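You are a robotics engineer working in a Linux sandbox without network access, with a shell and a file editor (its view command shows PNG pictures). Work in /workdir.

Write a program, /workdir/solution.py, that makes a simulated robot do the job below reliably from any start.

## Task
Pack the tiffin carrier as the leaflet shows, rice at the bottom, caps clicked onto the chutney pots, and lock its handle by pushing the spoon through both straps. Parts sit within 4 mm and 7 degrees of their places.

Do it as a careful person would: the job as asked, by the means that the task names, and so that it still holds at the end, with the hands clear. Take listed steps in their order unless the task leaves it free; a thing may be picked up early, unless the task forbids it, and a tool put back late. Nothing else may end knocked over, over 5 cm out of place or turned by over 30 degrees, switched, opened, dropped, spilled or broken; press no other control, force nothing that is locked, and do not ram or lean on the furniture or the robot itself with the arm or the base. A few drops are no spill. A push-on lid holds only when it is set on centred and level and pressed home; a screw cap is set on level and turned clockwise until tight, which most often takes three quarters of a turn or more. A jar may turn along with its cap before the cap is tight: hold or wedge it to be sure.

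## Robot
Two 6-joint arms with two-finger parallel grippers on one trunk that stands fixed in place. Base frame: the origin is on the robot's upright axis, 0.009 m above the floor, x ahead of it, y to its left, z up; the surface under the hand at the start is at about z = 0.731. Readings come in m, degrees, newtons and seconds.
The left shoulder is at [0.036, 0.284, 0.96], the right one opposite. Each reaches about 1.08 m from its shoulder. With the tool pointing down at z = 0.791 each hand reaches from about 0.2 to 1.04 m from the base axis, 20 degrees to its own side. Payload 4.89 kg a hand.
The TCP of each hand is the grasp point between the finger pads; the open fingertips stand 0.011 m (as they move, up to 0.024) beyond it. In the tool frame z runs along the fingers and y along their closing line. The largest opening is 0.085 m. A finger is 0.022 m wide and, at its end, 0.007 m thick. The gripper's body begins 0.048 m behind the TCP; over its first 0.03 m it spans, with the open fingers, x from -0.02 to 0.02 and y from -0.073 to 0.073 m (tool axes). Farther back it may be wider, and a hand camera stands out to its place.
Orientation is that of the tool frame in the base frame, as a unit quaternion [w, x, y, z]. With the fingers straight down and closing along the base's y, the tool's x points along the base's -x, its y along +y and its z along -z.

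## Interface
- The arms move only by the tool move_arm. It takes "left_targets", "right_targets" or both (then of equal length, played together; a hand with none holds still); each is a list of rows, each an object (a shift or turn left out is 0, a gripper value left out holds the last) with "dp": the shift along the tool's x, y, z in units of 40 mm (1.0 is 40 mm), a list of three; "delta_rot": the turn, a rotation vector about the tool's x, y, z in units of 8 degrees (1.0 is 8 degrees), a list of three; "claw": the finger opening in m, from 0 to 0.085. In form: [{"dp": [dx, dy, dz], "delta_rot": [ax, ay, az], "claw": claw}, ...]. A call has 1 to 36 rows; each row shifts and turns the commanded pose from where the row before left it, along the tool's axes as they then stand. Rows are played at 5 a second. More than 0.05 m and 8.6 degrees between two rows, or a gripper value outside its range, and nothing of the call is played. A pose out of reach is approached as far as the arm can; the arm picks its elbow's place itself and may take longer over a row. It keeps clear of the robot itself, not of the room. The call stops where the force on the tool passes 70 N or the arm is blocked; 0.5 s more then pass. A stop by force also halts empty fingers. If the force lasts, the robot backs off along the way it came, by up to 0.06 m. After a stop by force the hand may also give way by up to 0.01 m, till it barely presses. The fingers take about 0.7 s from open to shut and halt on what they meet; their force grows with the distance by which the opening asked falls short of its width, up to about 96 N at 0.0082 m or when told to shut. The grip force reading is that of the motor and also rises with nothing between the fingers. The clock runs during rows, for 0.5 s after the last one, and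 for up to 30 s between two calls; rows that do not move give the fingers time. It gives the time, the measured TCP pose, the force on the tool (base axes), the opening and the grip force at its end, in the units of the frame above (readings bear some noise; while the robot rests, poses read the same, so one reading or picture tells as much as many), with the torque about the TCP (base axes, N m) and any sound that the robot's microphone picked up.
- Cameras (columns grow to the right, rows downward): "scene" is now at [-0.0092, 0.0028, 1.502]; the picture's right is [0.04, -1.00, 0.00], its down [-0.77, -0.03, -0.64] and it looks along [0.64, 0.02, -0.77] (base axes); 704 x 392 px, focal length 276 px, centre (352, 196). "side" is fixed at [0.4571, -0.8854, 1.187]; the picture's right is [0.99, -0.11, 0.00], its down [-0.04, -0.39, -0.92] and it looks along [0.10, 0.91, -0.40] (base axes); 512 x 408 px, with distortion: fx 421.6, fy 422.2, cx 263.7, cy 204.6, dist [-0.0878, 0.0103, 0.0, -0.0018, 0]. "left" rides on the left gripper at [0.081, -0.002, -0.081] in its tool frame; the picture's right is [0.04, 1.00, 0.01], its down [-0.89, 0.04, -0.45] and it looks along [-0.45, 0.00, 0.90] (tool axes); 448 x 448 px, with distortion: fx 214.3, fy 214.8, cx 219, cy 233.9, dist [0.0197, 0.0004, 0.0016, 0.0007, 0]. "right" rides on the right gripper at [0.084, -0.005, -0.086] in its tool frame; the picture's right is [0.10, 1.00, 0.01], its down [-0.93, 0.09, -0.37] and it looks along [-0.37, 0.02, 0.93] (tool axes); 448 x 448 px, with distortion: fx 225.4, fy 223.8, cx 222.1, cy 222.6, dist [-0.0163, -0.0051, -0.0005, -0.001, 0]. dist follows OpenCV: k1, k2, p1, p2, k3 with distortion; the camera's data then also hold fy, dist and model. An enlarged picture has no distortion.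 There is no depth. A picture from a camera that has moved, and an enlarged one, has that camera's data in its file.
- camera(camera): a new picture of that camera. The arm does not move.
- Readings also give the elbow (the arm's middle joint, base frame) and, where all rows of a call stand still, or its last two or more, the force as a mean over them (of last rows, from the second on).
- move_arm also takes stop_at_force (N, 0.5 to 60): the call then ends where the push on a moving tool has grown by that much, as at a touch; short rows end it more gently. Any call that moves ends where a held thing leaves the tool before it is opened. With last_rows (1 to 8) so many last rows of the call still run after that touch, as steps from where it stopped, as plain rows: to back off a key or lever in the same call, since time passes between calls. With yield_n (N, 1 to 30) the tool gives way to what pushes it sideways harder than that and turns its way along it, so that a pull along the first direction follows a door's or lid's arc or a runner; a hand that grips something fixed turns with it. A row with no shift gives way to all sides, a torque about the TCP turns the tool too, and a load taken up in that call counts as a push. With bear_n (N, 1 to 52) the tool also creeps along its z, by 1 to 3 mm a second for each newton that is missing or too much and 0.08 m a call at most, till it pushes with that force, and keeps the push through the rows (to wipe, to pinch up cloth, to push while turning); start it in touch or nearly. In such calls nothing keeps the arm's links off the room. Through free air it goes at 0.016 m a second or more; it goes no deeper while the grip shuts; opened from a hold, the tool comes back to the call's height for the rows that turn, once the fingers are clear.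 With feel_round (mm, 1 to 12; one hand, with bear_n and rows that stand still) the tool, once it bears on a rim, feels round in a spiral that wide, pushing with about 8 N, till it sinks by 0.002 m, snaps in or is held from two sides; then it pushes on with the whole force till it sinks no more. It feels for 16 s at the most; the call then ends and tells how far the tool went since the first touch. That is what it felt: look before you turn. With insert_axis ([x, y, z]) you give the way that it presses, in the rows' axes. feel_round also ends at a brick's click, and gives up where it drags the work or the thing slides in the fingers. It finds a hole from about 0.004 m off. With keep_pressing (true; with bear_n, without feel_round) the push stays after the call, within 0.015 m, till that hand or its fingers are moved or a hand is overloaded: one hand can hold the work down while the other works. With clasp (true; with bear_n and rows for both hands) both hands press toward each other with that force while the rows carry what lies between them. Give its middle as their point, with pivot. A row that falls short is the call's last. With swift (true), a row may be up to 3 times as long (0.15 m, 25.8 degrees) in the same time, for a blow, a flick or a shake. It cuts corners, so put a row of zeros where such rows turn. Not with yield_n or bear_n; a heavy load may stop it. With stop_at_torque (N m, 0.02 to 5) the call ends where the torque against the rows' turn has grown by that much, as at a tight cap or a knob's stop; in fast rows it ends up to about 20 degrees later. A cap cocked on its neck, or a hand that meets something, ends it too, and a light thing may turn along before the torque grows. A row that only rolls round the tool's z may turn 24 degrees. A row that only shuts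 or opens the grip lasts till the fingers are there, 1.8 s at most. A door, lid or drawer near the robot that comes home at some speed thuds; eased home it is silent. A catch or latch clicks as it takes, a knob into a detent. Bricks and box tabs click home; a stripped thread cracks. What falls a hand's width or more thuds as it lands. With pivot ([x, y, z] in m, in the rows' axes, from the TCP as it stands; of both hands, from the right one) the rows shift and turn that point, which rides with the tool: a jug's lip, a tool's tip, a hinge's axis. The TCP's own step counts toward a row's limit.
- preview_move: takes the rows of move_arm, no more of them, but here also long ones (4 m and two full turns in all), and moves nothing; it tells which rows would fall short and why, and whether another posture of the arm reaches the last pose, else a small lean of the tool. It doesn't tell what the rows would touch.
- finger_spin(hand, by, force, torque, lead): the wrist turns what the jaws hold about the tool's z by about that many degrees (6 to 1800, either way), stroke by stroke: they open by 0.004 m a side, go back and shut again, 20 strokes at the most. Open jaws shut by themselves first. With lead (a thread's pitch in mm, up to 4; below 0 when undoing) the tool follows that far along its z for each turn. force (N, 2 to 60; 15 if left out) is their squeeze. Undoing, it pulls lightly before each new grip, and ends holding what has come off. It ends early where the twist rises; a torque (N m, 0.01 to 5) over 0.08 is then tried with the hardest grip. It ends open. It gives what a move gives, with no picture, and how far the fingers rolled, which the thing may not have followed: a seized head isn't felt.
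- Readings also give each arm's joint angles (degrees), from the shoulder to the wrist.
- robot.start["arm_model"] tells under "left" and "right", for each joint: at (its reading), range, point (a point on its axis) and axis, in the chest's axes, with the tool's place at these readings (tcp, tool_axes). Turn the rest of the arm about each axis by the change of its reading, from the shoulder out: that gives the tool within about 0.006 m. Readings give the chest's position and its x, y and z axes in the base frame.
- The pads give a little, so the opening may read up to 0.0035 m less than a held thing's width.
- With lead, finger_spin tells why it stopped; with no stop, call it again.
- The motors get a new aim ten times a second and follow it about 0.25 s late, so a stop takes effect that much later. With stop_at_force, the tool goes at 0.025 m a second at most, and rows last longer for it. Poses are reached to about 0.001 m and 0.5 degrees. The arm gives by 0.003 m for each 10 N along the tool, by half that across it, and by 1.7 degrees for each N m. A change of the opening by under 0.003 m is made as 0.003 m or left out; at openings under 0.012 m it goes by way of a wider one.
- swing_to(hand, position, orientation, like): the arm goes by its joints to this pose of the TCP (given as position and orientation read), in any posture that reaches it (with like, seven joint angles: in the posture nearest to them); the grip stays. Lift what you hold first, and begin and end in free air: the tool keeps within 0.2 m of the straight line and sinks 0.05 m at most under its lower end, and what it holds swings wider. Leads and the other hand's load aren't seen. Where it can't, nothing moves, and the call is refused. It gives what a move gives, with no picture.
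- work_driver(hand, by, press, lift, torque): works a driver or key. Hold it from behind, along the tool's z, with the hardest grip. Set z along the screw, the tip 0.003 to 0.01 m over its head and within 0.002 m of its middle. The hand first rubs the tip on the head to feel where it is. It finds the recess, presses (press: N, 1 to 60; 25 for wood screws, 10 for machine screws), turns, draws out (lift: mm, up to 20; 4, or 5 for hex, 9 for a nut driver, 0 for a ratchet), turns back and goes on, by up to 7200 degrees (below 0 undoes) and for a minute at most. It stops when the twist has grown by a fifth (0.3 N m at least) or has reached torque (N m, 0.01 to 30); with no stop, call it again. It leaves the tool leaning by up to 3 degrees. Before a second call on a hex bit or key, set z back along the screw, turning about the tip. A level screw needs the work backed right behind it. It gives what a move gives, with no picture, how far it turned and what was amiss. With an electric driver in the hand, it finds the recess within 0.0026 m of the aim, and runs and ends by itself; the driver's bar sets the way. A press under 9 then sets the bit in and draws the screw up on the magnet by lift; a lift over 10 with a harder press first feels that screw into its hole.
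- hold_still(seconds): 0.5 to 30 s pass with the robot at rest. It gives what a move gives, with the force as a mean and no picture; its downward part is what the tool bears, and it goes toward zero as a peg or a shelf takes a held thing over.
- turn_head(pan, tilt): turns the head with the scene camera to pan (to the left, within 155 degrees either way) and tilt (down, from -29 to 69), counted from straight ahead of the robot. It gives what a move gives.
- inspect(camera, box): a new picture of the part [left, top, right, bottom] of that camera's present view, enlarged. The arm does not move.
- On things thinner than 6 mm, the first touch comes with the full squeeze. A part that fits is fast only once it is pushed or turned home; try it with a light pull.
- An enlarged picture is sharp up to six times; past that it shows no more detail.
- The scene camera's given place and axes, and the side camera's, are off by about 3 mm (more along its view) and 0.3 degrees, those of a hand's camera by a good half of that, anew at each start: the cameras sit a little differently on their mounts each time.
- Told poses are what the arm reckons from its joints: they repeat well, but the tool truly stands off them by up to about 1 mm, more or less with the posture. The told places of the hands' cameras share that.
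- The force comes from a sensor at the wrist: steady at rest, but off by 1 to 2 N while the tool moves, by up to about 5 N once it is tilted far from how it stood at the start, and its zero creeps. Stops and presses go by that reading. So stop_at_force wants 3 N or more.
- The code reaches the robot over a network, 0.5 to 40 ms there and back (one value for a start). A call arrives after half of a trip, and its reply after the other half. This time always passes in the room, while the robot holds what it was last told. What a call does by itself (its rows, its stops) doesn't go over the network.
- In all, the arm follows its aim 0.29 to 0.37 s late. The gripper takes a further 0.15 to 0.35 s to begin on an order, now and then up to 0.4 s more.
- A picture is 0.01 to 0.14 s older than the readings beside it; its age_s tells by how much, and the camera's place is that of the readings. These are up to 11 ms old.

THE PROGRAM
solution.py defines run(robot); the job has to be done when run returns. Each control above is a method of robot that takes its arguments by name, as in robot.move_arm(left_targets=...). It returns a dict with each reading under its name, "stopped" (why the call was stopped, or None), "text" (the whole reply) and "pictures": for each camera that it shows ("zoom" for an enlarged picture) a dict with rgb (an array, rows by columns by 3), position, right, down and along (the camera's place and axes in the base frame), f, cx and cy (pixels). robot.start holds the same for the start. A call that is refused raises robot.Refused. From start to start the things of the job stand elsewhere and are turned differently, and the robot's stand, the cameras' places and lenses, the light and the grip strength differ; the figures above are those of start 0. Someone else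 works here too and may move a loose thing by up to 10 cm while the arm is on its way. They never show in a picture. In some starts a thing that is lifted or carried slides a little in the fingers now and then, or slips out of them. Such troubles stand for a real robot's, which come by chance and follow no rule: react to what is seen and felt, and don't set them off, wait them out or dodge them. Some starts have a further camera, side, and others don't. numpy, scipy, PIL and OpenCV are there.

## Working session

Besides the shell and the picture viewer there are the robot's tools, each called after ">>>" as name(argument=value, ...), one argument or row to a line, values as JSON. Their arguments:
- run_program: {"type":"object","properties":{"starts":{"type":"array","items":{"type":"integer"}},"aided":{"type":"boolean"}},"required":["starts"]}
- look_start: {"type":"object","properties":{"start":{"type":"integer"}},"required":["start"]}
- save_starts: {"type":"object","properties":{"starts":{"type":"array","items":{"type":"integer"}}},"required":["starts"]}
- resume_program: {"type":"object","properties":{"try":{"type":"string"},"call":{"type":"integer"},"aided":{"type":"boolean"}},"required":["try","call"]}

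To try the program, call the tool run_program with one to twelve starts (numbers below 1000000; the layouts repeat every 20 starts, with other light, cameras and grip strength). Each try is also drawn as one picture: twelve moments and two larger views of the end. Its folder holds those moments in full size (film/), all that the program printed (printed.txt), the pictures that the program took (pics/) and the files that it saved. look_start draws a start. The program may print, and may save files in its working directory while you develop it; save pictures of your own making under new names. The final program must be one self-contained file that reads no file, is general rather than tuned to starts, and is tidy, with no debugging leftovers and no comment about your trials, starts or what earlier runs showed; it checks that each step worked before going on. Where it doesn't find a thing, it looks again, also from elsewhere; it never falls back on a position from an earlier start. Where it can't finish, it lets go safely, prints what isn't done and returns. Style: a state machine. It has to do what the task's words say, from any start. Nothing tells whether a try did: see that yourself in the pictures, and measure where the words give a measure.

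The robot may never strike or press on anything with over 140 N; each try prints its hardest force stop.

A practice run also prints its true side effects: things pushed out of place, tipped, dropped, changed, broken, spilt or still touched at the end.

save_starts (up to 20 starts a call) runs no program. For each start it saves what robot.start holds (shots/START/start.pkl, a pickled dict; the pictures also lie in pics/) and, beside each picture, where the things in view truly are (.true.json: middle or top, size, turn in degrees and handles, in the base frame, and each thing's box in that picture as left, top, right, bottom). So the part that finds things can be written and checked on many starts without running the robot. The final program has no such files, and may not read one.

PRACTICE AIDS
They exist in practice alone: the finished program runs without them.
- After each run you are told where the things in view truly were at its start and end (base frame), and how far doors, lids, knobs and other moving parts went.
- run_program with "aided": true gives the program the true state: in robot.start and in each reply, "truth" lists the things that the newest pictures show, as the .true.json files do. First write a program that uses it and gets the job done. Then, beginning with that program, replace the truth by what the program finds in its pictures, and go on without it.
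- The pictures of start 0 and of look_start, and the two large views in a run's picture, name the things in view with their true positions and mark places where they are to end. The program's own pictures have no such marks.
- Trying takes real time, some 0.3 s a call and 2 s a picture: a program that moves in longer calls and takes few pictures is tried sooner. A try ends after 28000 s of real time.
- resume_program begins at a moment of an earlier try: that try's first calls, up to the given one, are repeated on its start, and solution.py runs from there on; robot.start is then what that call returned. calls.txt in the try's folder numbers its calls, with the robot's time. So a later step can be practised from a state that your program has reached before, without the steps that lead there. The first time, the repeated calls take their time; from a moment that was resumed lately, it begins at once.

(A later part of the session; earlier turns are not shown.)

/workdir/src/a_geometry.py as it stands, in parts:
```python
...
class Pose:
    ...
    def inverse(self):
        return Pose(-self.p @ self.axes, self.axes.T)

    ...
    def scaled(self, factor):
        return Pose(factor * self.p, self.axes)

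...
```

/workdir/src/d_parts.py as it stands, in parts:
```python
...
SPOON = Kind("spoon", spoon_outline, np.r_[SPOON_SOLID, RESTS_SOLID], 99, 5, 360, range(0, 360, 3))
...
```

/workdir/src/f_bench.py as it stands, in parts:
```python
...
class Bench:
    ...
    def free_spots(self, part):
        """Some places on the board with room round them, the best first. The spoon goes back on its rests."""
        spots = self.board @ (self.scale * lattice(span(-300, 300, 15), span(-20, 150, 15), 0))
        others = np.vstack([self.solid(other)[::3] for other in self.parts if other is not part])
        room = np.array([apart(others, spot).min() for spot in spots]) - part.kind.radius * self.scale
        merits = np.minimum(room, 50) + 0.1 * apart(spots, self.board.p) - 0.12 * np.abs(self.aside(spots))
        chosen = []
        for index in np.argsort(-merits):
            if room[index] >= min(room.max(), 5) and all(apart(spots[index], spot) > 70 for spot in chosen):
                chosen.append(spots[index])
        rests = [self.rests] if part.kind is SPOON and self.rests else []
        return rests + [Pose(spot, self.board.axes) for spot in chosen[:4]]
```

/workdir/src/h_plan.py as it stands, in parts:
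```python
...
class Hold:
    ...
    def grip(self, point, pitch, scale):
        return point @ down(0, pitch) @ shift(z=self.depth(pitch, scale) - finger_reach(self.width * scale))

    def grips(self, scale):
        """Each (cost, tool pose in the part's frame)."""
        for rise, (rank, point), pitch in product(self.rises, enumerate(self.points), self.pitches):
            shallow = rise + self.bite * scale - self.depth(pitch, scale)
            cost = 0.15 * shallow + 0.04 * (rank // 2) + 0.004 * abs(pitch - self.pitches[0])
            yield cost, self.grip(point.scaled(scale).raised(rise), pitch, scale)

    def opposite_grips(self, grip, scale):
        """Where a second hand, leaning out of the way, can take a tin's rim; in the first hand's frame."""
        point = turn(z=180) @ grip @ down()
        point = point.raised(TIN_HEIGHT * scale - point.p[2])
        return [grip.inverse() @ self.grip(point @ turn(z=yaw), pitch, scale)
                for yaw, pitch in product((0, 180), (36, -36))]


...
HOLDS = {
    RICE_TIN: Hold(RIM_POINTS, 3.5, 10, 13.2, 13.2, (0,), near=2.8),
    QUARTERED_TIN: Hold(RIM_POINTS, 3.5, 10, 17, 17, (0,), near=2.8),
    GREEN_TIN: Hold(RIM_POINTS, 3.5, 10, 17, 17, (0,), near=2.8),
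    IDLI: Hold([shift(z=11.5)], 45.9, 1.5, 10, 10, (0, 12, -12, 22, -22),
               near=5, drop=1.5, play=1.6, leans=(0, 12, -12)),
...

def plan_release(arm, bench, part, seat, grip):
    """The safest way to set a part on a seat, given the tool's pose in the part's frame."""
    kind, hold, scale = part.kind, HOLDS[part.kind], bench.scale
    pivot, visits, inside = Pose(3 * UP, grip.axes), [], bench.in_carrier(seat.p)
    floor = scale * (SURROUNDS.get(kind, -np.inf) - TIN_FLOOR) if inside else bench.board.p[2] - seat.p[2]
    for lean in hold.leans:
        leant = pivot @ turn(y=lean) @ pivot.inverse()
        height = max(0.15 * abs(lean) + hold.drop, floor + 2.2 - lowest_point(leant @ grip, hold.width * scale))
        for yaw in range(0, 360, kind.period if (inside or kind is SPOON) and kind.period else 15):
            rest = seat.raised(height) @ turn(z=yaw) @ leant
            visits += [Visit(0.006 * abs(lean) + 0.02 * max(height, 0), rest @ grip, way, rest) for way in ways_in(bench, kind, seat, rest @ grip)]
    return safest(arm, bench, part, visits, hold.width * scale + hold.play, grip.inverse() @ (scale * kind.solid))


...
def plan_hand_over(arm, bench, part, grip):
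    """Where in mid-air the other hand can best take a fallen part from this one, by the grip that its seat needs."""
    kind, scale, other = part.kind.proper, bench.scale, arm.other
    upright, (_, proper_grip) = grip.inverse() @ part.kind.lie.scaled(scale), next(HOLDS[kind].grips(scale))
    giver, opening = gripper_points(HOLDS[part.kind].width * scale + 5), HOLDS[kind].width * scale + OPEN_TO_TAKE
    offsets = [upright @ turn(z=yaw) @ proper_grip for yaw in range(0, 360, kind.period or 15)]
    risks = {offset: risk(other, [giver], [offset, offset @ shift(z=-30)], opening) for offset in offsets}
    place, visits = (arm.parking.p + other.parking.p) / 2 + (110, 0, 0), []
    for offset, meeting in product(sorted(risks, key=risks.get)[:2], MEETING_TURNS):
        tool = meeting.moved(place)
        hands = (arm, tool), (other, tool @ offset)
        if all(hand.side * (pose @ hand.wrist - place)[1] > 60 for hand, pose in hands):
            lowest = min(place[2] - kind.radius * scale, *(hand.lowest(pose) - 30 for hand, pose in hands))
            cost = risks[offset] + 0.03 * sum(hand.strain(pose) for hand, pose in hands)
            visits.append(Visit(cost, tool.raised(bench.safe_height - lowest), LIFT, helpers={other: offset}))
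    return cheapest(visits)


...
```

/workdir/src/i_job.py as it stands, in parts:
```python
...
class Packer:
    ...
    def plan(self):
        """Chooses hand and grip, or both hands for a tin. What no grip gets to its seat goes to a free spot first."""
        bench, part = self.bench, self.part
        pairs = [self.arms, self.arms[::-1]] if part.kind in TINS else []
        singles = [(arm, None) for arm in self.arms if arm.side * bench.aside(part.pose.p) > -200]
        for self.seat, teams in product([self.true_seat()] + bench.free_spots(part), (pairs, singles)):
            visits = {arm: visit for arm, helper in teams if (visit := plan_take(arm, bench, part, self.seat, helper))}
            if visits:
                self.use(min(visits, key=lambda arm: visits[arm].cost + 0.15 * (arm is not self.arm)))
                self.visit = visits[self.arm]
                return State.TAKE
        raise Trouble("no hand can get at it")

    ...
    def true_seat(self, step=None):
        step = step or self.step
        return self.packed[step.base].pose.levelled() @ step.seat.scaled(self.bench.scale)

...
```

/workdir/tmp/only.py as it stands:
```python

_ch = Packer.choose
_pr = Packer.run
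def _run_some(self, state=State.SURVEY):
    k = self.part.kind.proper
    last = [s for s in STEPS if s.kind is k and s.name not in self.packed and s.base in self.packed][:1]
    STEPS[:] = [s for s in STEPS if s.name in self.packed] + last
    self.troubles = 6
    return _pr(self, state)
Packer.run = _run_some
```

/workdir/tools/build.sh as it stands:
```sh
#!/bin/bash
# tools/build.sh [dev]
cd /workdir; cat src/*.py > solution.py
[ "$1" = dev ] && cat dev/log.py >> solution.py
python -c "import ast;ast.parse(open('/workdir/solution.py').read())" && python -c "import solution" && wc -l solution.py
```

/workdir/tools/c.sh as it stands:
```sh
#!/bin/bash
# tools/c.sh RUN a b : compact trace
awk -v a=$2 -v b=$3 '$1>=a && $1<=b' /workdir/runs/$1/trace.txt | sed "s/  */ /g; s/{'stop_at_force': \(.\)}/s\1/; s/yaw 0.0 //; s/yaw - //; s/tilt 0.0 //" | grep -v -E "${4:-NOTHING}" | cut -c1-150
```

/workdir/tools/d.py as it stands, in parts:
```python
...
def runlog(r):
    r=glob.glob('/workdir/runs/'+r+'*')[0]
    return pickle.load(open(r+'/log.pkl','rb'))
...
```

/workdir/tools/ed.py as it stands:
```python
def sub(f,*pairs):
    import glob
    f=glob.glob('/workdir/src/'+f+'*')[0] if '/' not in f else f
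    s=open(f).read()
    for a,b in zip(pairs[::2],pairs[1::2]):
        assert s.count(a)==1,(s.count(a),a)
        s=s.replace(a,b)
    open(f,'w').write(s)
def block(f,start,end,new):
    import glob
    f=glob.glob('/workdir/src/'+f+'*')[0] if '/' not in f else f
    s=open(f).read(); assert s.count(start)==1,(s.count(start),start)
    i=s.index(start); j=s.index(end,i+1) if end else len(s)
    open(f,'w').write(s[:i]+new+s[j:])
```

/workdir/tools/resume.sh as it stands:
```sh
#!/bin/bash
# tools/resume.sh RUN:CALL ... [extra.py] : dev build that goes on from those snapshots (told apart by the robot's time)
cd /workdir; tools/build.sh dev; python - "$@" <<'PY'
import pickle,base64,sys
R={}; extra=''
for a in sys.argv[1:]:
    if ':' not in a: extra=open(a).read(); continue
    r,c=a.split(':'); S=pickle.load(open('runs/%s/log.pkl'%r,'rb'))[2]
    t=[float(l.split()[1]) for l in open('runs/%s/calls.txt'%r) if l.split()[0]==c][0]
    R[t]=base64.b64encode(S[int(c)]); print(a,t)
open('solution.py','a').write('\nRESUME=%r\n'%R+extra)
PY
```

>>> resume_program(
  try="035_start103",
  call=406,
  aided=true,
)

```text
start 103: the program ran to its end; ended at 1242 s after 204 calls; force stops 0; side effects: none; picture: runs/037_start103/film.png
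truly, at the start (base frame, m): lemon rice tin middle [0.48, 0.201, 0.774], turned -151.0 degrees; quartered tiffin tin middle [0.641, 0.242, 0.774], turned -109.0 degrees; green lined tiffin tin middle [0.511, -0.198, 0.774], turned 35.0 degrees; small idli middle [0.659, -0.3, 0.761], turned 7.0 degrees; small idli middle [0.468, 0.419, 0.749], turned 98.0 degrees; small idli middle [0.584, 0.422, 0.754], turned 77.0 degrees; small idli middle [0.722, 0.389, 0.753], turned 40.0 degrees; chutney pot middle [0.461, -0.324, 0.764], turned 85.0 degrees; laddu middle [0.56, 0.111, 0.766], turned 169.0 degrees; chutney pot middle [0.406, 0.358, 0.764], turned 147.0 degrees; laddu middle [0.397, 0.034, 0.755], turned -111.0 degrees; tiffin lid middle [0.673, -0.174, 0.759], turned 82.0 degrees; tiffin carrier handle middle [0.508, 0.005, 0.778], turned -89.0 degrees; long locking spoon middle [0.462, 0.012, 0.763], turned -87.0 degrees; blue pot cap middle [0.574, -0.292, 0.756], turned 33.0 degrees; blue pot cap middle [0.797, -0.379, 0.744], turned -91.0 degrees
truly, at the end (base frame, m): lemon rice tin middle [0.642, 0.032, 0.777], turned -83.0 degrees; quartered tiffin tin middle [0.643, 0.033, 0.821], turned -83.0 degrees; green lined tiffin tin middle [0.642, 0.033, 0.864], turned 97.0 degrees; small idli middle [0.475, 0.185, 0.761], turned 55.0 degrees; small idli middle [0.508, -0.154, 0.761], turned 44.0 degrees; small idli middle [0.465, 0.288, 0.761], turned 49.0 degrees; small idli middle [0.519, -0.256, 0.761], turned -61.0 degrees; chutney pot middle [0.611, 0.03, 0.859], turned 153.0 degrees; laddu middle [0.56, 0.111, 0.766], turned 169.0 degrees; chutney pot middle [0.674, 0.038, 0.859], turned 168.0 degrees; laddu middle [0.397, 0.034, 0.755],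 turned -111.0 degrees; tiffin lid middle [0.674, -0.174, 0.759], turned 82.0 degrees; tiffin carrier handle middle [0.508, 0.005, 0.778], turned -89.0 degrees; long locking spoon middle [0.462, 0.012, 0.763], turned -87.0 degrees; blue pot cap middle [0.674, 0.038, 0.872], turned 24.0 degrees; blue pot cap middle [0.814, -0.321, 0.744], turned 69.0 degrees
idli 1: it was set aside for a better grip
idli 1: it was set aside for a better grip
idli 1: it was set aside for a better grip
idli 1: it was set aside for a better grip
idli 1: it was set aside for a better grip
idli 1: it was set aside for a better grip
idli 1: it was set aside for a better grip
idli 1: it was set aside for a better grip
idli 1: it was set aside for a better grip
Not done: idli 1, idli 2, idli 3, idli 4, cap 2, laddu 1, laddu 2, lid, handle, spoon
real 373 s, cpu 43 s, calls 205
```

```bash
cd /workdir; cat > tmp/rs.sh <<'E'
cd /workdir; tools/resume.sh 035_start104:626 032_start62:608 035_start103:406 035_start102:529 035_start101:536 035_start100:383 035_start103:696 035_start108:530 tmp/only.py | tr '\n' ' '
E
sh tmp/rs.sh
```

```text
2176 solution.py 035_start104:626 1058.5 032_start62:608 1079.5 035_start103:406 755.4 035_start102:529 955.0 035_start101:536 979.6 035_start100:383 719.8 035_start103:696 1133.5 035_start108:530 983.8 
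```

>>> resume_program(
  try="035_start103",
  call=406,
  aided=true,
)

```text
start 103: the program ran to its end; ended at 885 s after 62 calls; force stops 0; side effects: none; picture: runs/038_start103/film.png
truly, at the start (base frame, m): lemon rice tin middle [0.48, 0.201, 0.774], turned -151.0 degrees; quartered tiffin tin middle [0.641, 0.242, 0.774], turned -109.0 degrees; green lined tiffin tin middle [0.511, -0.198, 0.774], turned 35.0 degrees; small idli middle [0.659, -0.3, 0.761], turned 7.0 degrees; small idli middle [0.468, 0.419, 0.749], turned 98.0 degrees; small idli middle [0.584, 0.422, 0.754], turned 77.0 degrees; small idli middle [0.722, 0.389, 0.753], turned 40.0 degrees; chutney pot middle [0.461, -0.324, 0.764], turned 85.0 degrees; laddu middle [0.56, 0.111, 0.766], turned 169.0 degrees; chutney pot middle [0.406, 0.358, 0.764], turned 147.0 degrees; laddu middle [0.397, 0.034, 0.755], turned -111.0 degrees; tiffin lid middle [0.673, -0.174, 0.759], turned 82.0 degrees; tiffin carrier handle middle [0.508, 0.005, 0.778], turned -89.0 degrees; long locking spoon middle [0.462, 0.012, 0.763], turned -87.0 degrees; blue pot cap middle [0.574, -0.292, 0.756], turned 33.0 degrees; blue pot cap middle [0.797, -0.379, 0.744], turned -91.0 degrees
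truly, at the end (base frame, m): lemon rice tin middle [0.643, 0.031, 0.777], turned -83.0 degrees; quartered tiffin tin middle [0.643, 0.033, 0.821], turned -83.0 degrees; green lined tiffin tin middle [0.642, 0.033, 0.864], turned 97.0 degrees; small idli middle [0.659, -0.3, 0.761], turned 7.0 degrees; small idli middle [0.468, 0.419, 0.749], turned 98.0 degrees; small idli middle [0.584, 0.422, 0.754], turned 78.0 degrees; small idli middle [0.722, 0.389, 0.753], turned 39.0 degrees; chutney pot middle [0.609, 0.03, 0.859], turned 152.0 degrees; laddu middle [0.56, 0.111, 0.766], turned 169.0 degrees; chutney pot middle [0.674, 0.038, 0.859], turned 169.0 degrees; laddu middle [0.397, 0.034, 0.755], turned -111.0 degrees; tiffin lid middle [0.674, -0.174, 0.759], turned 82.0 degrees; tiffin carrier handle middle [0.508, 0.005, 0.778], turned -89.0 degrees; long locking spoon middle [0.462, 0.012, 0.763], turned -87.0 degrees; blue pot cap middle [0.674, 0.038, 0.872], turned 24.0 degrees; blue pot cap middle [0.609, 0.03, 0.872], turned -149.0 degrees
The tiffin carrier is packed and locked.
real 111 s, cpu 4 s, calls 63
```

>>> resume_program(
  try="032_start62",
  call=608,
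  aided=true,
)

```text
start 62: the program ran to its end; ended at 1398 s after 136 calls; force stops 0; side effects: none; picture: runs/039_start62/film.png
truly, at the start (base frame, m): lemon rice tin middle [0.495, 0.153, 0.768], turned 82.0 degrees; quartered tiffin tin middle [0.475, -0.233, 0.768], turned 64.0 degrees; green lined tiffin tin middle [0.668, 0.16, 0.768], turned 144.0 degrees; small idli middle [0.442, 0.345, 0.756], turned -31.0 degrees; small idli middle [0.527, 0.361, 0.75], turned -15.0 degrees; small idli middle [0.635, 0.369, 0.745], turned -146.0 degrees; small idli middle [0.727, 0.318, 0.756], turned 69.0 degrees; chutney pot middle [0.439, -0.348, 0.759], turned 17.0 degrees; laddu middle [0.58, 0.091, 0.761], turned 0.0 degrees; chutney pot middle [0.579, -0.336, 0.759], turned -58.0 degrees; laddu middle [0.573, -0.129, 0.761], turned -75.0 degrees; tiffin lid middle [0.642, -0.212, 0.754], turned -21.0 degrees; tiffin carrier handle middle [0.517, -0.04, 0.772], turned 105.0 degrees; long locking spoon middle [0.45, -0.019, 0.758], turned -93.0 degrees; blue pot cap middle [0.52, -0.345, 0.751], turned 137.0 degrees; blue pot cap middle [0.774, -0.371, 0.739], turned -42.0 degrees
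truly, at the end (base frame, m): lemon rice tin middle [0.633, -0.031, 0.772], turned 87.0 degrees; quartered tiffin tin middle [0.633, -0.031, 0.815], turned 87.0 degrees; green lined tiffin tin middle [0.633, -0.03, 0.858], turned 86.0 degrees; small idli middle [0.661, -0.006, 0.806], turned -64.0 degrees; small idli middle [0.607, -0.056, 0.806], turned 152.0 degrees; small idli middle [0.657, -0.056, 0.806], turned -111.0 degrees; small idli middle [0.608, -0.003, 0.806], turned 155.0 degrees; chutney pot middle [0.603, -0.029, 0.852], turned 0.0 degrees; laddu middle [0.631, -0.071, 0.854], turned -19.0 degrees; chutney pot middle [0.665, -0.033, 0.852], turned -106.0 degrees; laddu middle [0.636, 0.01, 0.854], turned -4.0 degrees; tiffin lid middle [0.634, -0.031, 0.886], turned -10.0 degrees; tiffin carrier handle middle [0.633, -0.031, 0.922], turned 87.0 degrees; long locking spoon middle [0.473, -0.187, 0.747], turned 87.0 degrees; blue pot cap middle [0.603, -0.029, 0.865], turned -61.0 degrees; blue pot cap middle [0.665, -0.033, 0.865], turned -32.0 degrees
spoon: it isn't where it was last seen
spoon: it was set aside for a better grip
spoon: it slipped
spoon: it isn't where it was last seen
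spoon: it was set aside for a better grip
spoon: it was set aside for a better grip
Not done: spoon
real 243 s, cpu 15 s, calls 137
```

```bash
cd /workdir; tools/c.sh 038_start103 0 45 "remeasure" | sed -n 3,40p; echo; tools/c.sh 039_start62 0 100 "remeasure" | cut -c1-135 | head -90
```

```text
 4 PLAN cap 2 
 4 cost 0.10 [ 814.5 -321.8 764.2] yaw 0 pitch -0.0 roll 0.0 way [ 0. 0. 45.] cpu 0.7
 4 TAKE cap 2 right
 7 #2 take UPTURNED_CAP q 0.98 [ 814.6 -322.1 740.4] d [ 0.1 -0.3 -0. ] | err [ 0.6 -1.1 1.9] tilt* 180
 9 r s4 [ 814. -321.8 764.2] F [-0.2, -0.1, -0.4] w 60.1 g 0.1 
 10 r claw 50.8 [ 814. -321.8 764.2] F [0.0, 0.0, -0.2] w 51.2 g 0.0 
 11 r claw 47.0 [ 814. -321.8 764.3] F [0.0, -0.3, -0.1] w 49.7 g 15.3 
 12 r s5 [ 814.1 -321.7 809.4] F [-0.4, 0.0, -0.5] w 49.7 g 15.3 
 13 #3 measure_load UPTURNED_CAP q 0.96 [ 814.4 -322.3 785.3] d [-0.2 -0.5 -0.2] yaw -0.3 | err [ 0.4 -1.3 1.8] tilt* 180
 14 HAND_OVER cap 2 
 17 #4 measure_load UPTURNED_CAP q 0.93 [ 549.3 23.1 1144.7] d [ 0.1 -0.1 0.3] yaw 89.8 tilt 90.0 | err [-0.9 -1.4 0.7] tilt* 90
 22 l s4 [ 560.7 29.9 1145.7] F [-2.8, 0.6, 3.6] w 60.1 g 0.0 
 23 l claw 50.8 [ 560.3 30.5 1146.6] F [-3.7, 3.5, 4.7] w 51.2 g 1.8 
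 24 l claw 47.0 [ 560.2 30.8 1146.8] F [-3.6, 4.4, 5.5] w 49.7 g 21.9 
 25 r claw 54.5 [ 531.1 5.7 1142.7] F [-0.7, 4.0, -1.0] w 54.9 g 0.0 
 30 #5 measure_load cap q 0.82 [ 628.9 92.7 1119.3] d [-0.2 0.3 0.1] yaw 169.9 tilt 1.3 | err [-0.1 -1.1 2.8] tilt* 1
 30 AIM cap 2 
 36 #6 measure_load cap q 0.90 [531.4 73.8 960.3] d [-0. -0.1 -0. ] yaw -83.3 tilt 0.2 | err [0.3 0.8 1.8] tilt* 2
 36 cost 0.58 [613.4 31.5 892.7] yaw -173 pitch -2.0 roll 0.4 way [ 0. 0. 30.4] cpu 0.2
 36 PLACE cap 2 
 40 #8 measure_load cap q 0.90 [609.9 31.4 898.7] d [ 0.3 0.1 -0.2] yaw -83.3 tilt 0.2 | err [-0.1 0.4 2.2] tilt* 2
 42 l s4 [613.1 31.6 894.5] F [-0.9, 0.1, 2.2] w 49.7 g 21.4 TOUCH 
 43 l claw 53.0 [613.2 31.7 894.5] F [-0.6, 0.0, 1.0] w 53.2 g 0.1 
 45 CHECK cap 2 

 0 LOOK spoon right
 4 #1 look spoon q 0.86 [462.9 -53.7 740.6] d [ 1.6 -1. -5.1] yaw -94.7 tilt 0.9 | err [-0.1 -0.7 -4.4] yaw -0.7 tilt* 180
 4 !! TROUBLE it isn't where it was last seen
 4 RECOVER spoon 
 4 LOOK spoon right
 8 #3 look spoon q 0.87 [462.9 -53.9 740.6] d [ 0. -0.2 0.1] yaw -94.6 tilt 1.0 | err [-0.1 -0.9 -4.4] yaw -0.6 tilt* 180
 8 PLAN spoon 
 8 cost 0.76 [465.2 -24.6 772.6] yaw -95 pitch 1.0 roll 0.0 way [ 0. 0. 45.] cpu 1.8
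 8 TAKE spoon right
 11 #4 take UPTURNED_SPOON q 0.95 [462.9 -53.6 741. ] d [-0. 0.3 0.3] yaw -94.5 tilt 1.0 | err [-0.1 -0.6 -4. ] yaw -0.5 tilt* 180
 13 r s4 [465.2 -24.7 768.6] F [-0.1, 1.4, -0.1] w 18.8 g 0.0 TOUCH 
 14 r claw 4.5 [465.2 -24.8 768.7] F [0.2, 1.8, -0.7] w 8.4 g 31.9 
 15 r s5 [465.3 -24.9 817.9] F [0.1, 1.7, -1.4] w 8.4 g 31.7 
 16 #5 measure_load UPTURNED_SPOON q 0.97 [463. -53.4 790. ] d [ 0.1 0.3 -0.1] yaw -94.4 tilt 1.3 | err [ 0.1 -0.5 -4. ] yaw -0.4 tilt*
 17 HAND_OVER spoon 
 20 #6 measure_load UPTURNED_SPOON q 0.85 [ 508.1 10.4 1078.6] d [ 0.1 -0.5 -0.3] yaw 119.9 tilt 70.6 | err [-2.5 1. -1.4] yaw 30.9 til
 24 l s4 [ 501.3 64.7 1148.7] F [1.3, 3.2, -0.6] w 38.4 g 0.0 
 25 l claw 29.8 [ 501.3 64.7 1148.7] F [1.5, 3.3, -0.2] w 29.6 g 0.3 
 26 l claw 0.0 [ 501.4 65. 1148.7] F [1.2, 4.2, -0.1] w 27.6 g 40.1 
 27 r claw 13.5 [ 530.3 -18.8 1064.3] F [3.0, 0.6, -1.4] w 13.2 g 0.0 
 32 #7 measure_load spoon q 0.90 [ 418.3 151.2 1107.8] d [ 0.1 -0.5 1. ] yaw -24.7 tilt 51.7 | err [-0.9 0.2 0.7] yaw 0.3 tilt* 51
 32 AIM spoon 
 32 SET_ASIDE spoon 
 35 l s4 [ 475.5 -102.3 791.2] F [-2.9, 1.1, 0.9] w 27.6 g 40.8 
 36 l s4 [ 476. -102.1 768.5] F [-2.5, 1.0, 2.2] w 27.6 g 41.0 TOUCH 
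 37 l claw 38.5 [ 475.9 -102.1 768.5] F [-2.8, 1.4, 1.0] w 38.8 g 0.1 
 38 !! TROUBLE it was set aside for a better grip
 38 RECOVER spoon 
 38 LOOK spoon left
 43 #9 look spoon q 0.89 [ 470.7 -189.3 743.5] d [ -1.4 0. -10.8] yaw 86.6 tilt 0.7 | err [-0.3 -0.3 -0.5] yaw -0.4 tilt* 1
 43 PLAN spoon 
 43 cost 0.18 [ 471.5 -174.7 772.2] yaw 87 pitch -0.7 roll -0.0 way [ 0. 0. 45.] cpu 1.2
 43 TAKE spoon right
 46 #10 take FLAT_SPOON q 0.92 [ 470.4 -189.1 743.9] d [-0.2 0.2 0.4] yaw 86.7 tilt 0.7 | err [-0.6 -0.1 -0.1] yaw -0.3 tilt* 1
 48 r s4 [ 471.7 -173.7 768.8] F [0.8, 1.2, 0.6] w 18.4 g 0.0 TOUCH 
 49 r claw 4.5 [ 471.5 -173.9 769.5] F [0.2, 1.1, 2.3] w 8.4 g 31.6 
 50 r s5 [ 471.7 -174.7 817.2] F [0.8, 1.3, -1.4] w 8.4 g 31.3 
 51 #11 measure_load FLAT_SPOON q 0.95 [ 471.2 -190.3 791.6] d [ 0.3 -0.4 -0.1] yaw 86.5 tilt 1.0 | err [ 0.2 -0.3 0.5] yaw -0.5 tilt* 
 52 HAND_OVER spoon 
 53 r [ 510.2 -51. 1146.1] F [0.4, 0.6, -1.4] w 4.0 g 0.0 stopped in row 11 (right hand): the held thing left the tool; the commanded p
 53 !! TROUBLE it slipped
 53 RECOVER spoon 
 54 #12 measure_load FLAT_SPOON q 0.27 [ 503.6 -65.4 1120.6] d [ 0.9 -0.4 0. ] yaw 62.4 tilt 0.5 | err [-21.4 24.6 376.6] yaw -21.6 til
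 55 r [ 510. -51.1 1146.2] F [0.7, 0.6, -1.4] w 4.0 g 0.2 
 56 r [ 510. -51.1 1146.2] F [0.8, 0.7, -1.5] w 4.0 g 0.1 
 57 r [ 510. -51.1 1146.2] F [0.3, 0.3, -1.2] w 4.0 g 0.1 
 58 r claw 18.5 [ 510. -51.1 1146.2] F [0.5, 0.7, -1.3] w 18.8 g 0.1 
 58 LOOK spoon right
 62 #14 look spoon q 0.87 [525. -89.7 743.3] d [-0.5 -0.1 -2.3] yaw 83.3 tilt 0.7 | err [ 0. 0.3 -0.7] yaw 0.3 tilt* 1
 62 !! TROUBLE it isn't where it was last seen
 62 RECOVER spoon 
 62 LOOK spoon right
 66 #16 look spoon q 0.83 [524.7 -89.8 743.7] d [-0.3 -0.1 0.4] yaw 83.4 tilt 1.3 | err [-0.3 0.1 -0.3] yaw 0.4 tilt* 1
 66 PLAN spoon 
 66 cost 0.21 [ 522.9 -105.3 771.8] yaw 83 pitch -1.3 roll -0.0 way [ 0. 0. 45.] cpu 0.9
 66 TAKE spoon right
 69 #17 take FLAT_SPOON q 0.96 [524.7 -89.8 743.4] d [ 0. -0. -0.3] yaw 83.4 tilt 1.3 | err [-0.3 0.1 -0.6] yaw 0.4 tilt* 1
 71 r s4 [ 522.8 -104.9 768.7] F [0.3, 1.5, 0.2] w 18.8 g 0.0 TOUCH 
 72 r claw 4.5 [ 522.5 -105.1 769.3] F [-0.6, 0.7, 1.6] w 8.4 g 32.6 
 73 r s5 [ 523.4 -105.2 816.8] F [0.7, 1.1, -1.5] w 8.4 g 32.2 
 74 #18 measure_load FLAT_SPOON q 0.97 [525.1 -89.9 791. ] d [-0.2 0. 0. ] yaw 83.3 tilt 1.4 | err [-0.9 0.1 -0.1] yaw 0.3 tilt* 1
 75 HAND_OVER spoon 
 78 #19 measure_load FLAT_SPOON q 0.98 [ 542.3 2.5 1046.5] d [ 0.1 -0.3 -0.1] yaw 59.8 tilt 25.2 | err [-0.3 -0.7 -0.8] yaw -0.2 tilt* 
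 82 l s4 [ 578.5 66.9 1098.9] F [-2.6, -0.4, 1.3] w 38.8 g 0.1 
 83 l claw 29.8 [ 578.5 66.9 1099. ] F [-2.6, -0.3, 1.5] w 30.0 g 0.3 
 84 l claw 0.0 [ 579. 66.8 1099.1] F [-2.0, -0.7, 1.8] w 27.6 g 40.9 
 85 r claw 13.5 [ 529.9 -18.5 1065.1] F [0.8, 1.7, -2.1] w 13.2 g 0.1 
 90 #20 measure_load spoon q 0.91 [ 578.8 63.7 1101.6] d [-0.4 -0.1 0.6] yaw 60.4 tilt 51.2 | err [-0.4 -0.3 0.4] yaw -0.6 tilt* 51
 90 AIM spoon 
 90 SET_ASIDE spoon 
 93 l s4 [475.8 -96.6 790.4] F [-2.7, 1.2, 1.1] w 27.6 g 41.0 
 94 l s4 [475.8 -96.5 768.5] F [-2.4, 0.3, 1.7] w 27.6 g 40.7 TOUCH 
 95 l claw 38.5 [475.8 -96.5 768.5] F [-3.1, 0.8, 1.1] w 38.8 g 0.0 
 96 !! TROUBLE it was set aside for a better grip
 96 RECOVER spoon 
 96 LOOK spoon left
```

```bash
cd /workdir && python - <<'E'
import sys; sys.path.insert(0,'tools')
from ed import *
sub('i_','''        for self.seat, teams in product([self.true_seat()] + bench.free_spots(part), (pairs, singles)):
''','''        for self.seat, teams in product([self.true_seat()] + bench.free_spots(part), (pairs, singles)):
''')
sub('h_','''    kind, hold, scale = part.kind, HOLDS[part.kind], bench.scale
    best, floor, width''','''    kind, hold, scale = part.kind, HOLDS[part.kind], bench.scale
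    if kind.lie and not plan_release(arm.other, bench, part, seat, HOLDS[kind.proper].best_grip(scale), kind.proper):
        return None
    best, floor, width''',
'''def plan_release(arm, bench, part, seat, grip):
    """The safest way to set a part on a seat, given the tool's pose in the part's frame."""
    kind, hold, scale = part.kind, HOLDS[part.kind], bench.scale
''','''def plan_release(arm, bench, part, seat, grip, kind=None):
    """The safest way to set a part on a seat, given the tool's pose in the part's frame."""
    kind, hold, scale = kind or part.kind, HOLDS[kind or part.kind], bench.scale
''',
'''    def opposite_grips(''','''    def best_grip(self, scale):
        return next(self.grips(scale))[1]

    def opposite_grips(''',
'''    upright, (_, proper_grip) = grip.inverse() @ part.kind.lie.scaled(scale), next(HOLDS[kind].grips(scale))
''','''    upright, proper_grip = grip.inverse() @ part.kind.lie.scaled(scale), HOLDS[kind].best_grip(scale)
''')
sub('f_','[self.rests] if part.kind is SPOON and self.rests','[self.rests] if part.kind.proper is SPOON and self.rests')
E
sh tmp/rs.sh
```

```text
2181 solution.py 035_start104:626 1058.5 032_start62:608 1079.5 035_start103:406 755.4 035_start102:529 955.0 035_start101:536 979.6 035_start100:383 719.8 035_start103:696 1133.5 035_start108:530 983.8 
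```

>>> resume_program(
  try="032_start62",
  call=608,
  aided=true,
)

```text
start 62: the program ran to its end; ended at 1214 s after 63 calls; force stops 0; side effects: none; picture: runs/040_start62/film.png
truly, at the start (base frame, m): lemon rice tin middle [0.495, 0.153, 0.768], turned 82.0 degrees; quartered tiffin tin middle [0.475, -0.233, 0.768], turned 64.0 degrees; green lined tiffin tin middle [0.668, 0.16, 0.768], turned 144.0 degrees; small idli middle [0.442, 0.345, 0.756], turned -31.0 degrees; small idli middle [0.527, 0.361, 0.75], turned -15.0 degrees; small idli middle [0.635, 0.369, 0.745], turned -146.0 degrees; small idli middle [0.727, 0.318, 0.756], turned 69.0 degrees; chutney pot middle [0.439, -0.348, 0.759], turned 17.0 degrees; laddu middle [0.58, 0.091, 0.761], turned 0.0 degrees; chutney pot middle [0.579, -0.336, 0.759], turned -58.0 degrees; laddu middle [0.573, -0.129, 0.761], turned -75.0 degrees; tiffin lid middle [0.642, -0.212, 0.754], turned -21.0 degrees; tiffin carrier handle middle [0.517, -0.04, 0.772], turned 105.0 degrees; long locking spoon middle [0.45, -0.019, 0.758], turned -93.0 degrees; blue pot cap middle [0.52, -0.345, 0.751], turned 137.0 degrees; blue pot cap middle [0.774, -0.371, 0.739], turned -42.0 degrees
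truly, at the end (base frame, m): lemon rice tin middle [0.633, -0.031, 0.772], turned 87.0 degrees; quartered tiffin tin middle [0.633, -0.031, 0.815], turned 87.0 degrees; green lined tiffin tin middle [0.633, -0.03, 0.858], turned 86.0 degrees; tiffin lid middle [0.634, -0.031, 0.886], turned -10.0 degrees; tiffin carrier handle middle [0.633, -0.031, 0.922], turned 87.0 degrees; long locking spoon middle [0.632, -0.046, 0.9], turned -94.0 degrees
spoon: it isn't where it was last seen
The tiffin carrier is packed and locked.
real 107 s, cpu 7 s, calls 64
```

>>> resume_program(
  try="035_start104",
  call=626,
  aided=true,
)

```text
start 104: the program ran to its end; ended at 1784 s after 436 calls; force stops 0; side effects: tf cap1 was dropped, not set down; picture: runs/041_start104/film.png
truly, at the start (base frame, m): lemon rice tin middle [0.57, 0.215, 0.777], turned -141.0 degrees; quartered tiffin tin middle [0.521, -0.196, 0.777], turned -20.0 degrees; green lined tiffin tin middle [0.747, 0.207, 0.777], turned -19.0 degrees; small idli middle [0.509, 0.352, 0.764], turned 118.0 degrees; small idli middle [0.636, 0.412, 0.757], turned 74.0 degrees; small idli middle [0.705, 0.381, 0.764], turned -6.0 degrees; small idli middle [0.821, 0.31, 0.764], turned -93.0 degrees; chutney pot middle [0.466, -0.305, 0.767], turned -5.0 degrees; laddu middle [0.584, 0.323, 0.769], turned 13.0 degrees; chutney pot middle [0.626, -0.362, 0.767], turned 163.0 degrees; laddu middle [0.614, -0.069, 0.769], turned -96.0 degrees; tiffin lid middle [0.687, -0.224, 0.762], turned -166.0 degrees; tiffin carrier handle middle [0.566, -0.007, 0.781], turned 74.0 degrees; long locking spoon middle [0.506, 0.026, 0.767], turned -91.0 degrees; blue pot cap middle [0.547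, -0.303, 0.759], turned -21.0 degrees; blue pot cap middle [0.706, -0.359, 0.759], turned -122.0 degrees
truly, at the end (base frame, m): lemon rice tin middle [0.698, 0.017, 0.781], turned -95.0 degrees; quartered tiffin tin middle [0.699, 0.018, 0.825], turned -96.0 degrees; green lined tiffin tin middle [0.699, 0.016, 0.87], turned -96.0 degrees; small idli middle [0.509, 0.363, 0.764], turned 118.0 degrees; small idli middle [0.638, 0.431, 0.753], turned 74.0 degrees; small idli middle [0.705, 0.392, 0.764], turned -6.0 degrees; small idli middle [0.821, 0.322, 0.764], turned -93.0 degrees; chutney pot middle [0.586, -0.072, 0.775], turned 42.0 degrees; laddu middle [0.584, 0.334, 0.769], turned 13.0 degrees; chutney pot middle [0.731, 0.014, 0.865], turned -159.0 degrees; laddu middle [0.619, -0.051, 0.769], turned -100.0 degrees; tiffin lid middle [0.698, 0.018, 0.9], turned -148.0 degrees; tiffin carrier handle middle [0.698, 0.017, 0.937], turned 85.0 degrees; long locking spoon middle [0.673, -0.24, 0.755], turned -95.0 degrees; blue pot cap middle [0.731, 0.015, 0.878], turned -11.0 degrees; blue pot cap middle [0.708, -0.346, 0.759], turned -119.0 degrees
spoon: it doesn't go through the straps
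spoon: it was set aside for a better grip
spoon: it slipped
spoon: it isn't where it was last seen
spoon: the handle isn't to be seen in its place
spoon: it doesn't go through the straps
spoon: it slipped
Not done: spoon
real 1222 s, cpu 44 s, calls 437
```

>>> resume_program(
  try="035_start102",
  call=529,
  aided=true,
)

```text
start 102: the program ran to its end; ended at 1027 s after 33 calls; force stops 0; side effects: none; picture: runs/042_start102/film.png
truly, at the start (base frame, m): lemon rice tin middle [0.495, 0.153, 0.768], turned 82.0 degrees; quartered tiffin tin middle [0.475, -0.233, 0.768], turned 64.0 degrees; green lined tiffin tin middle [0.668, 0.16, 0.768], turned 144.0 degrees; small idli middle [0.442, 0.345, 0.756], turned -31.0 degrees; small idli middle [0.527, 0.361, 0.75], turned -15.0 degrees; small idli middle [0.635, 0.369, 0.745], turned -146.0 degrees; small idli middle [0.727, 0.318, 0.756], turned 69.0 degrees; chutney pot middle [0.439, -0.348, 0.759], turned 17.0 degrees; laddu middle [0.58, 0.091, 0.761], turned 0.0 degrees; chutney pot middle [0.579, -0.336, 0.759], turned -58.0 degrees; laddu middle [0.573, -0.129, 0.761], turned -75.0 degrees; tiffin lid middle [0.642, -0.212, 0.754], turned -21.0 degrees; tiffin carrier handle middle [0.517, -0.04, 0.772], turned 105.0 degrees; long locking spoon middle [0.45, -0.019, 0.758], turned -93.0 degrees; blue pot cap middle [0.52, -0.345, 0.751], turned 137.0 degrees; blue pot cap middle [0.774, -0.371, 0.739], turned -42.0 degrees
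truly, at the end (base frame, m): lemon rice tin middle [0.632, -0.032, 0.772], turned 86.0 degrees; quartered tiffin tin middle [0.633, -0.033, 0.815], turned 86.0 degrees; green lined tiffin tin middle [0.633, -0.033, 0.858], turned 86.0 degrees; small idli middle [0.442, 0.345, 0.756], turned -31.0 degrees; small idli middle [0.527, 0.362, 0.75], turned -14.0 degrees; small idli middle [0.635, 0.369, 0.745], turned -146.0 degrees; small idli middle [0.727, 0.318, 0.756], turned 69.0 degrees; chutney pot middle [0.665, -0.035, 0.852], turned -40.0 degrees; laddu middle [0.58, 0.091, 0.761], turned 0.0 degrees; chutney pot middle [0.602, -0.032, 0.852], turned -17.0 degrees; laddu middle [0.573, -0.128, 0.761], turned -75.0 degrees; tiffin lid middle [0.634, -0.033, 0.886], turned 1.0 degrees; tiffin carrier handle middle [0.481, 0.145, 0.772], turned -36.0 degrees; long locking spoon middle [0.45, -0.019, 0.758], turned -93.0 degrees; blue pot cap middle [0.665, -0.035, 0.865], turned -92.0 degrees; blue pot cap middle [0.602, -0.032, 0.865], turned 9.0 degrees
handle: it isn't where it was last seen
handle: it isn't where it was last seen
handle: it isn't where it was last seen
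handle: it isn't where it was last seen
handle: it isn't where it was last seen
handle: it isn't where it was last seen
Not done: handle
real 51 s, cpu 13 s, calls 34
```

>>> resume_program(
  try="035_start101",
  call=536,
  aided=true,
)

```text
start 101: the program ran to its end; ended at 1103 s after 68 calls; force stops 0; side effects: none; picture: runs/043_start101/film.png
truly, at the start (base frame, m): lemon rice tin middle [0.649, 0.208, 0.783], turned -71.0 degrees; quartered tiffin tin middle [0.456, 0.221, 0.783], turned -168.0 degrees; green lined tiffin tin middle [0.485, -0.179, 0.783], turned 122.0 degrees; small idli middle [0.61, -0.339, 0.77], turned -23.0 degrees; small idli middle [0.511, 0.425, 0.758], turned -27.0 degrees; small idli middle [0.425, 0.42, 0.758], turned 84.0 degrees; small idli middle [0.656, 0.356, 0.77], turned -153.0 degrees; chutney pot middle [0.426, -0.288, 0.773], turned 45.0 degrees; laddu middle [0.459, 0.323, 0.775], turned 148.0 degrees; chutney pot middle [0.406, 0.328, 0.773], turned -51.0 degrees; laddu middle [0.55, -0.11, 0.775], turned 138.0 degrees; tiffin lid middle [0.648, -0.151, 0.768], turned -67.0 degrees; tiffin carrier handle middle [0.503, 0.027, 0.787], turned 101.0 degrees; long locking spoon middle [0.434, 0.004, 0.772], turned -87.0 degrees; blue pot cap middle [0.526, -0.342, 0.764], turned 69.0 degrees; blue pot cap middle [0.759, -0.299, 0.759], turned 166.0 degrees
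truly, at the end (base frame, m): lemon rice tin middle [0.627, 0.017, 0.787], turned -87.0 degrees; quartered tiffin tin middle [0.627, 0.017, 0.831], turned -88.0 degrees; green lined tiffin tin middle [0.628, 0.016, 0.876], turned 92.0 degrees; small idli middle [0.61, -0.339, 0.77], turned -23.0 degrees; small idli middle [0.511, 0.425, 0.758], turned -27.0 degrees; small idli middle [0.425, 0.42, 0.758], turned 84.0 degrees; small idli middle [0.656, 0.356, 0.77], turned -153.0 degrees; chutney pot middle [0.661, 0.018, 0.87], turned -14.0 degrees; laddu middle [0.459, 0.323, 0.775], turned 148.0 degrees; chutney pot middle [0.593, 0.014, 0.87], turned -159.0 degrees; laddu middle [0.55, -0.109, 0.775], turned 138.0 degrees; tiffin lid middle [0.628, 0.016, 0.906], turned -34.0 degrees; tiffin carrier handle middle [0.627, 0.017, 0.944], turned -87.0 degrees; long locking spoon middle [0.434, 0.004, 0.772], turned -87.0 degrees; blue pot cap middle [0.593, 0.014, 0.884], turned -97.0 degrees; blue pot cap middle [0.661, 0.018, 0.884], turned 172.0 degrees
handle: it isn't where it was last seen
The tiffin carrier is packed and locked.
real 131 s, cpu 11 s, calls 69
```

```bash
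cd /workdir; tools/c.sh 041_start104 10 62 "remeasure spoon|claw" | cut -c1-145 | head -60; python - <<'E'
import sys; sys.path.insert(0,'/workdir/tools')
from d import *
for run in ('035_start104','041_start104'):
  L=runlog(run); last=None
  for i,(n,kw,q) in enumerate(L[0]):
    for t in q.get('truth') or []:
        if 'idli' in t['name'] and abs(t['centre'][0]-.705)<.01 or 'cap' in t['name'] and abs(t['centre'][0]-.707)<.004 and t['centre'][1]<-.3:
            k=t['name'][:4]; last=last or {}
            if abs(last.get(k,9)-t['centre'][1])>.0015: print(run,i,k,t['centre']); last[k]=t['centre'][1]
E
```

```text
 11 #2 take FLAT_SPOON q 0.94 [484.4 28.7 752.3] d [ 1.1 -1. 1.2] yaw -92.6 tilt 0.9 | err [ 0.4 -0.2 0.3] yaw 0.4 tilt* 1
 13 l s4 [487. 24.5 778. ] F [0.0, -0.4, 1.2] w 18.8 g 0.1 TOUCH 
 15 l s5 [480.7 34.9 826.3] F [-0.6, -0.8, 0.0] w 8.4 g 62.9 
 16 #3 measure_load FLAT_SPOON q 0.96 [481.1 39.6 800.4] d [ 0.1 0.6 -0. ] yaw -92.5 tilt 1.4 | err [ 0.1 -0.3 0.4] yaw 0.5 tilt* 1
 18 HAND_OVER spoon 
 23 #4 measure_load FLAT_SPOON q 0.94 [ 535.1 26.4 1057.2] d [ 0.4 -0.3 0.3] yaw -59.7 tilt 25.1 | err [0.5 0.5 0.9] yaw 0.3 tilt* 25
 27 r s4 [ 573.1 -38.7 1111.5] F [1.1, -1.0, 0.6] w 40.0 g 0.0 
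 37 #5 measure_load spoon q 0.90 [ 571.8 -34.7 1111.2] d [-0.4 -0.5 0.1] yaw -60.0 tilt 51.8 | err [-0.4 0.4 1.1] yaw -0.0 tilt* 52
 37 AIM spoon 
 42 #6 measure_load spoon q 0.88 [ 615.8 -67.1 1014.9] d [ 0.3 0.2 -0.1] yaw -95.4 tilt 0.4 | err [ 0.8 -0.1 -0.1] yaw 0.6 tilt* 3
 42 #7 remeasure seated handle q 0.58 [695.8 2.3 908.9] d [-0.3 -0.5 -0. ] yaw 84.0 
 42 cost 0.11 [ 683.7 -106. 930.6] yaw -96 pitch 52.0 roll 0.1 way [ -18. -170.1 0. ] cpu 0.3
 42 THREAD spoon 
 45 #14 measure_spoon spoon q 0.70 [ 675.5 -185.7 905.9] d [-0.1 -1.2 -6.3] yaw -96.1 tilt 1.6 | err [ 0.5 -0.8 -6.1] yaw -0.1 tilt* 3
 45 rel tip [-84.6 0.3 -0.2] neck [-241.5 0.4 -4.5]
 47 r s3 [ 667.7 -258.8 940.1] F [0.4, 0.3, 0.1] w 28.0 g 80.0 TOUCH 
 49 #21 measure_spoon spoon q 0.68 [ 676.7 -175.5 914. ] d [-0.1 -0.8 0.1] yaw -96.0 tilt 0.2 | err [-0.4 -2.5 -6. ] tilt* 4
 49 rel tip [-74.6 0.4 5.1] neck [-231.6 0.2 4.9]
 51 r s3 [ 668.3 -258.9 939.6] F [0.2, -0.7, 0.3] w 28.0 g 79.5 TOUCH 
 53 #28 measure_spoon spoon q 0.70 [ 676.7 -175.5 914.4] d [-0. -0.1 0.3] yaw -95.5 tilt 0.1 | err [ 0.7 -2.5 -5.6] yaw 0.5 tilt* 4
 53 rel tip [-74.5 1.2 5.3] neck [-231.5 -0.3 5.4]
 55 r s3 [ 667.7 -258.9 938.9] F [0.6, -0.9, -0.2] w 28.0 g 79.8 TOUCH 
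 57 #35 measure_spoon spoon q 0.70 [ 676.9 -175.6 913.3] d [-0. -0. -0.1] yaw -96.0 tilt 0.4 | err [-0.1 -1.7 -5.7] tilt* 3
 57 rel tip [-74.6 0.1 5. ] neck [-231.6 -0. 3.8]
 59 r s3 [ 667.4 -258.8 939.2] F [0.3, -0.4, -0.8] w 28.0 g 79.8 TOUCH 
 61 #42 measure_spoon spoon q 0.71 [ 677. -176. 913.6] d [0. 0.2 0.2] yaw -96.4 tilt 0.4 | err [ 0. -2. -5.4] yaw 0.6 tilt* 4
 61 rel tip [-74.9 -0.9 5.2] neck [-231.9 0.3 4.1]
035_start104 0 smal [0.705, 0.381, 0.764]
035_start104 0 blue [0.706, -0.359, 0.759]
041_start104 0 smal [0.705, 0.381, 0.764]
041_start104 0 blue [0.706, -0.358, 0.759]
041_start104 280 smal [0.704, 0.392, 0.764]
041_start104 280 blue [0.708, -0.346, 0.759]
```

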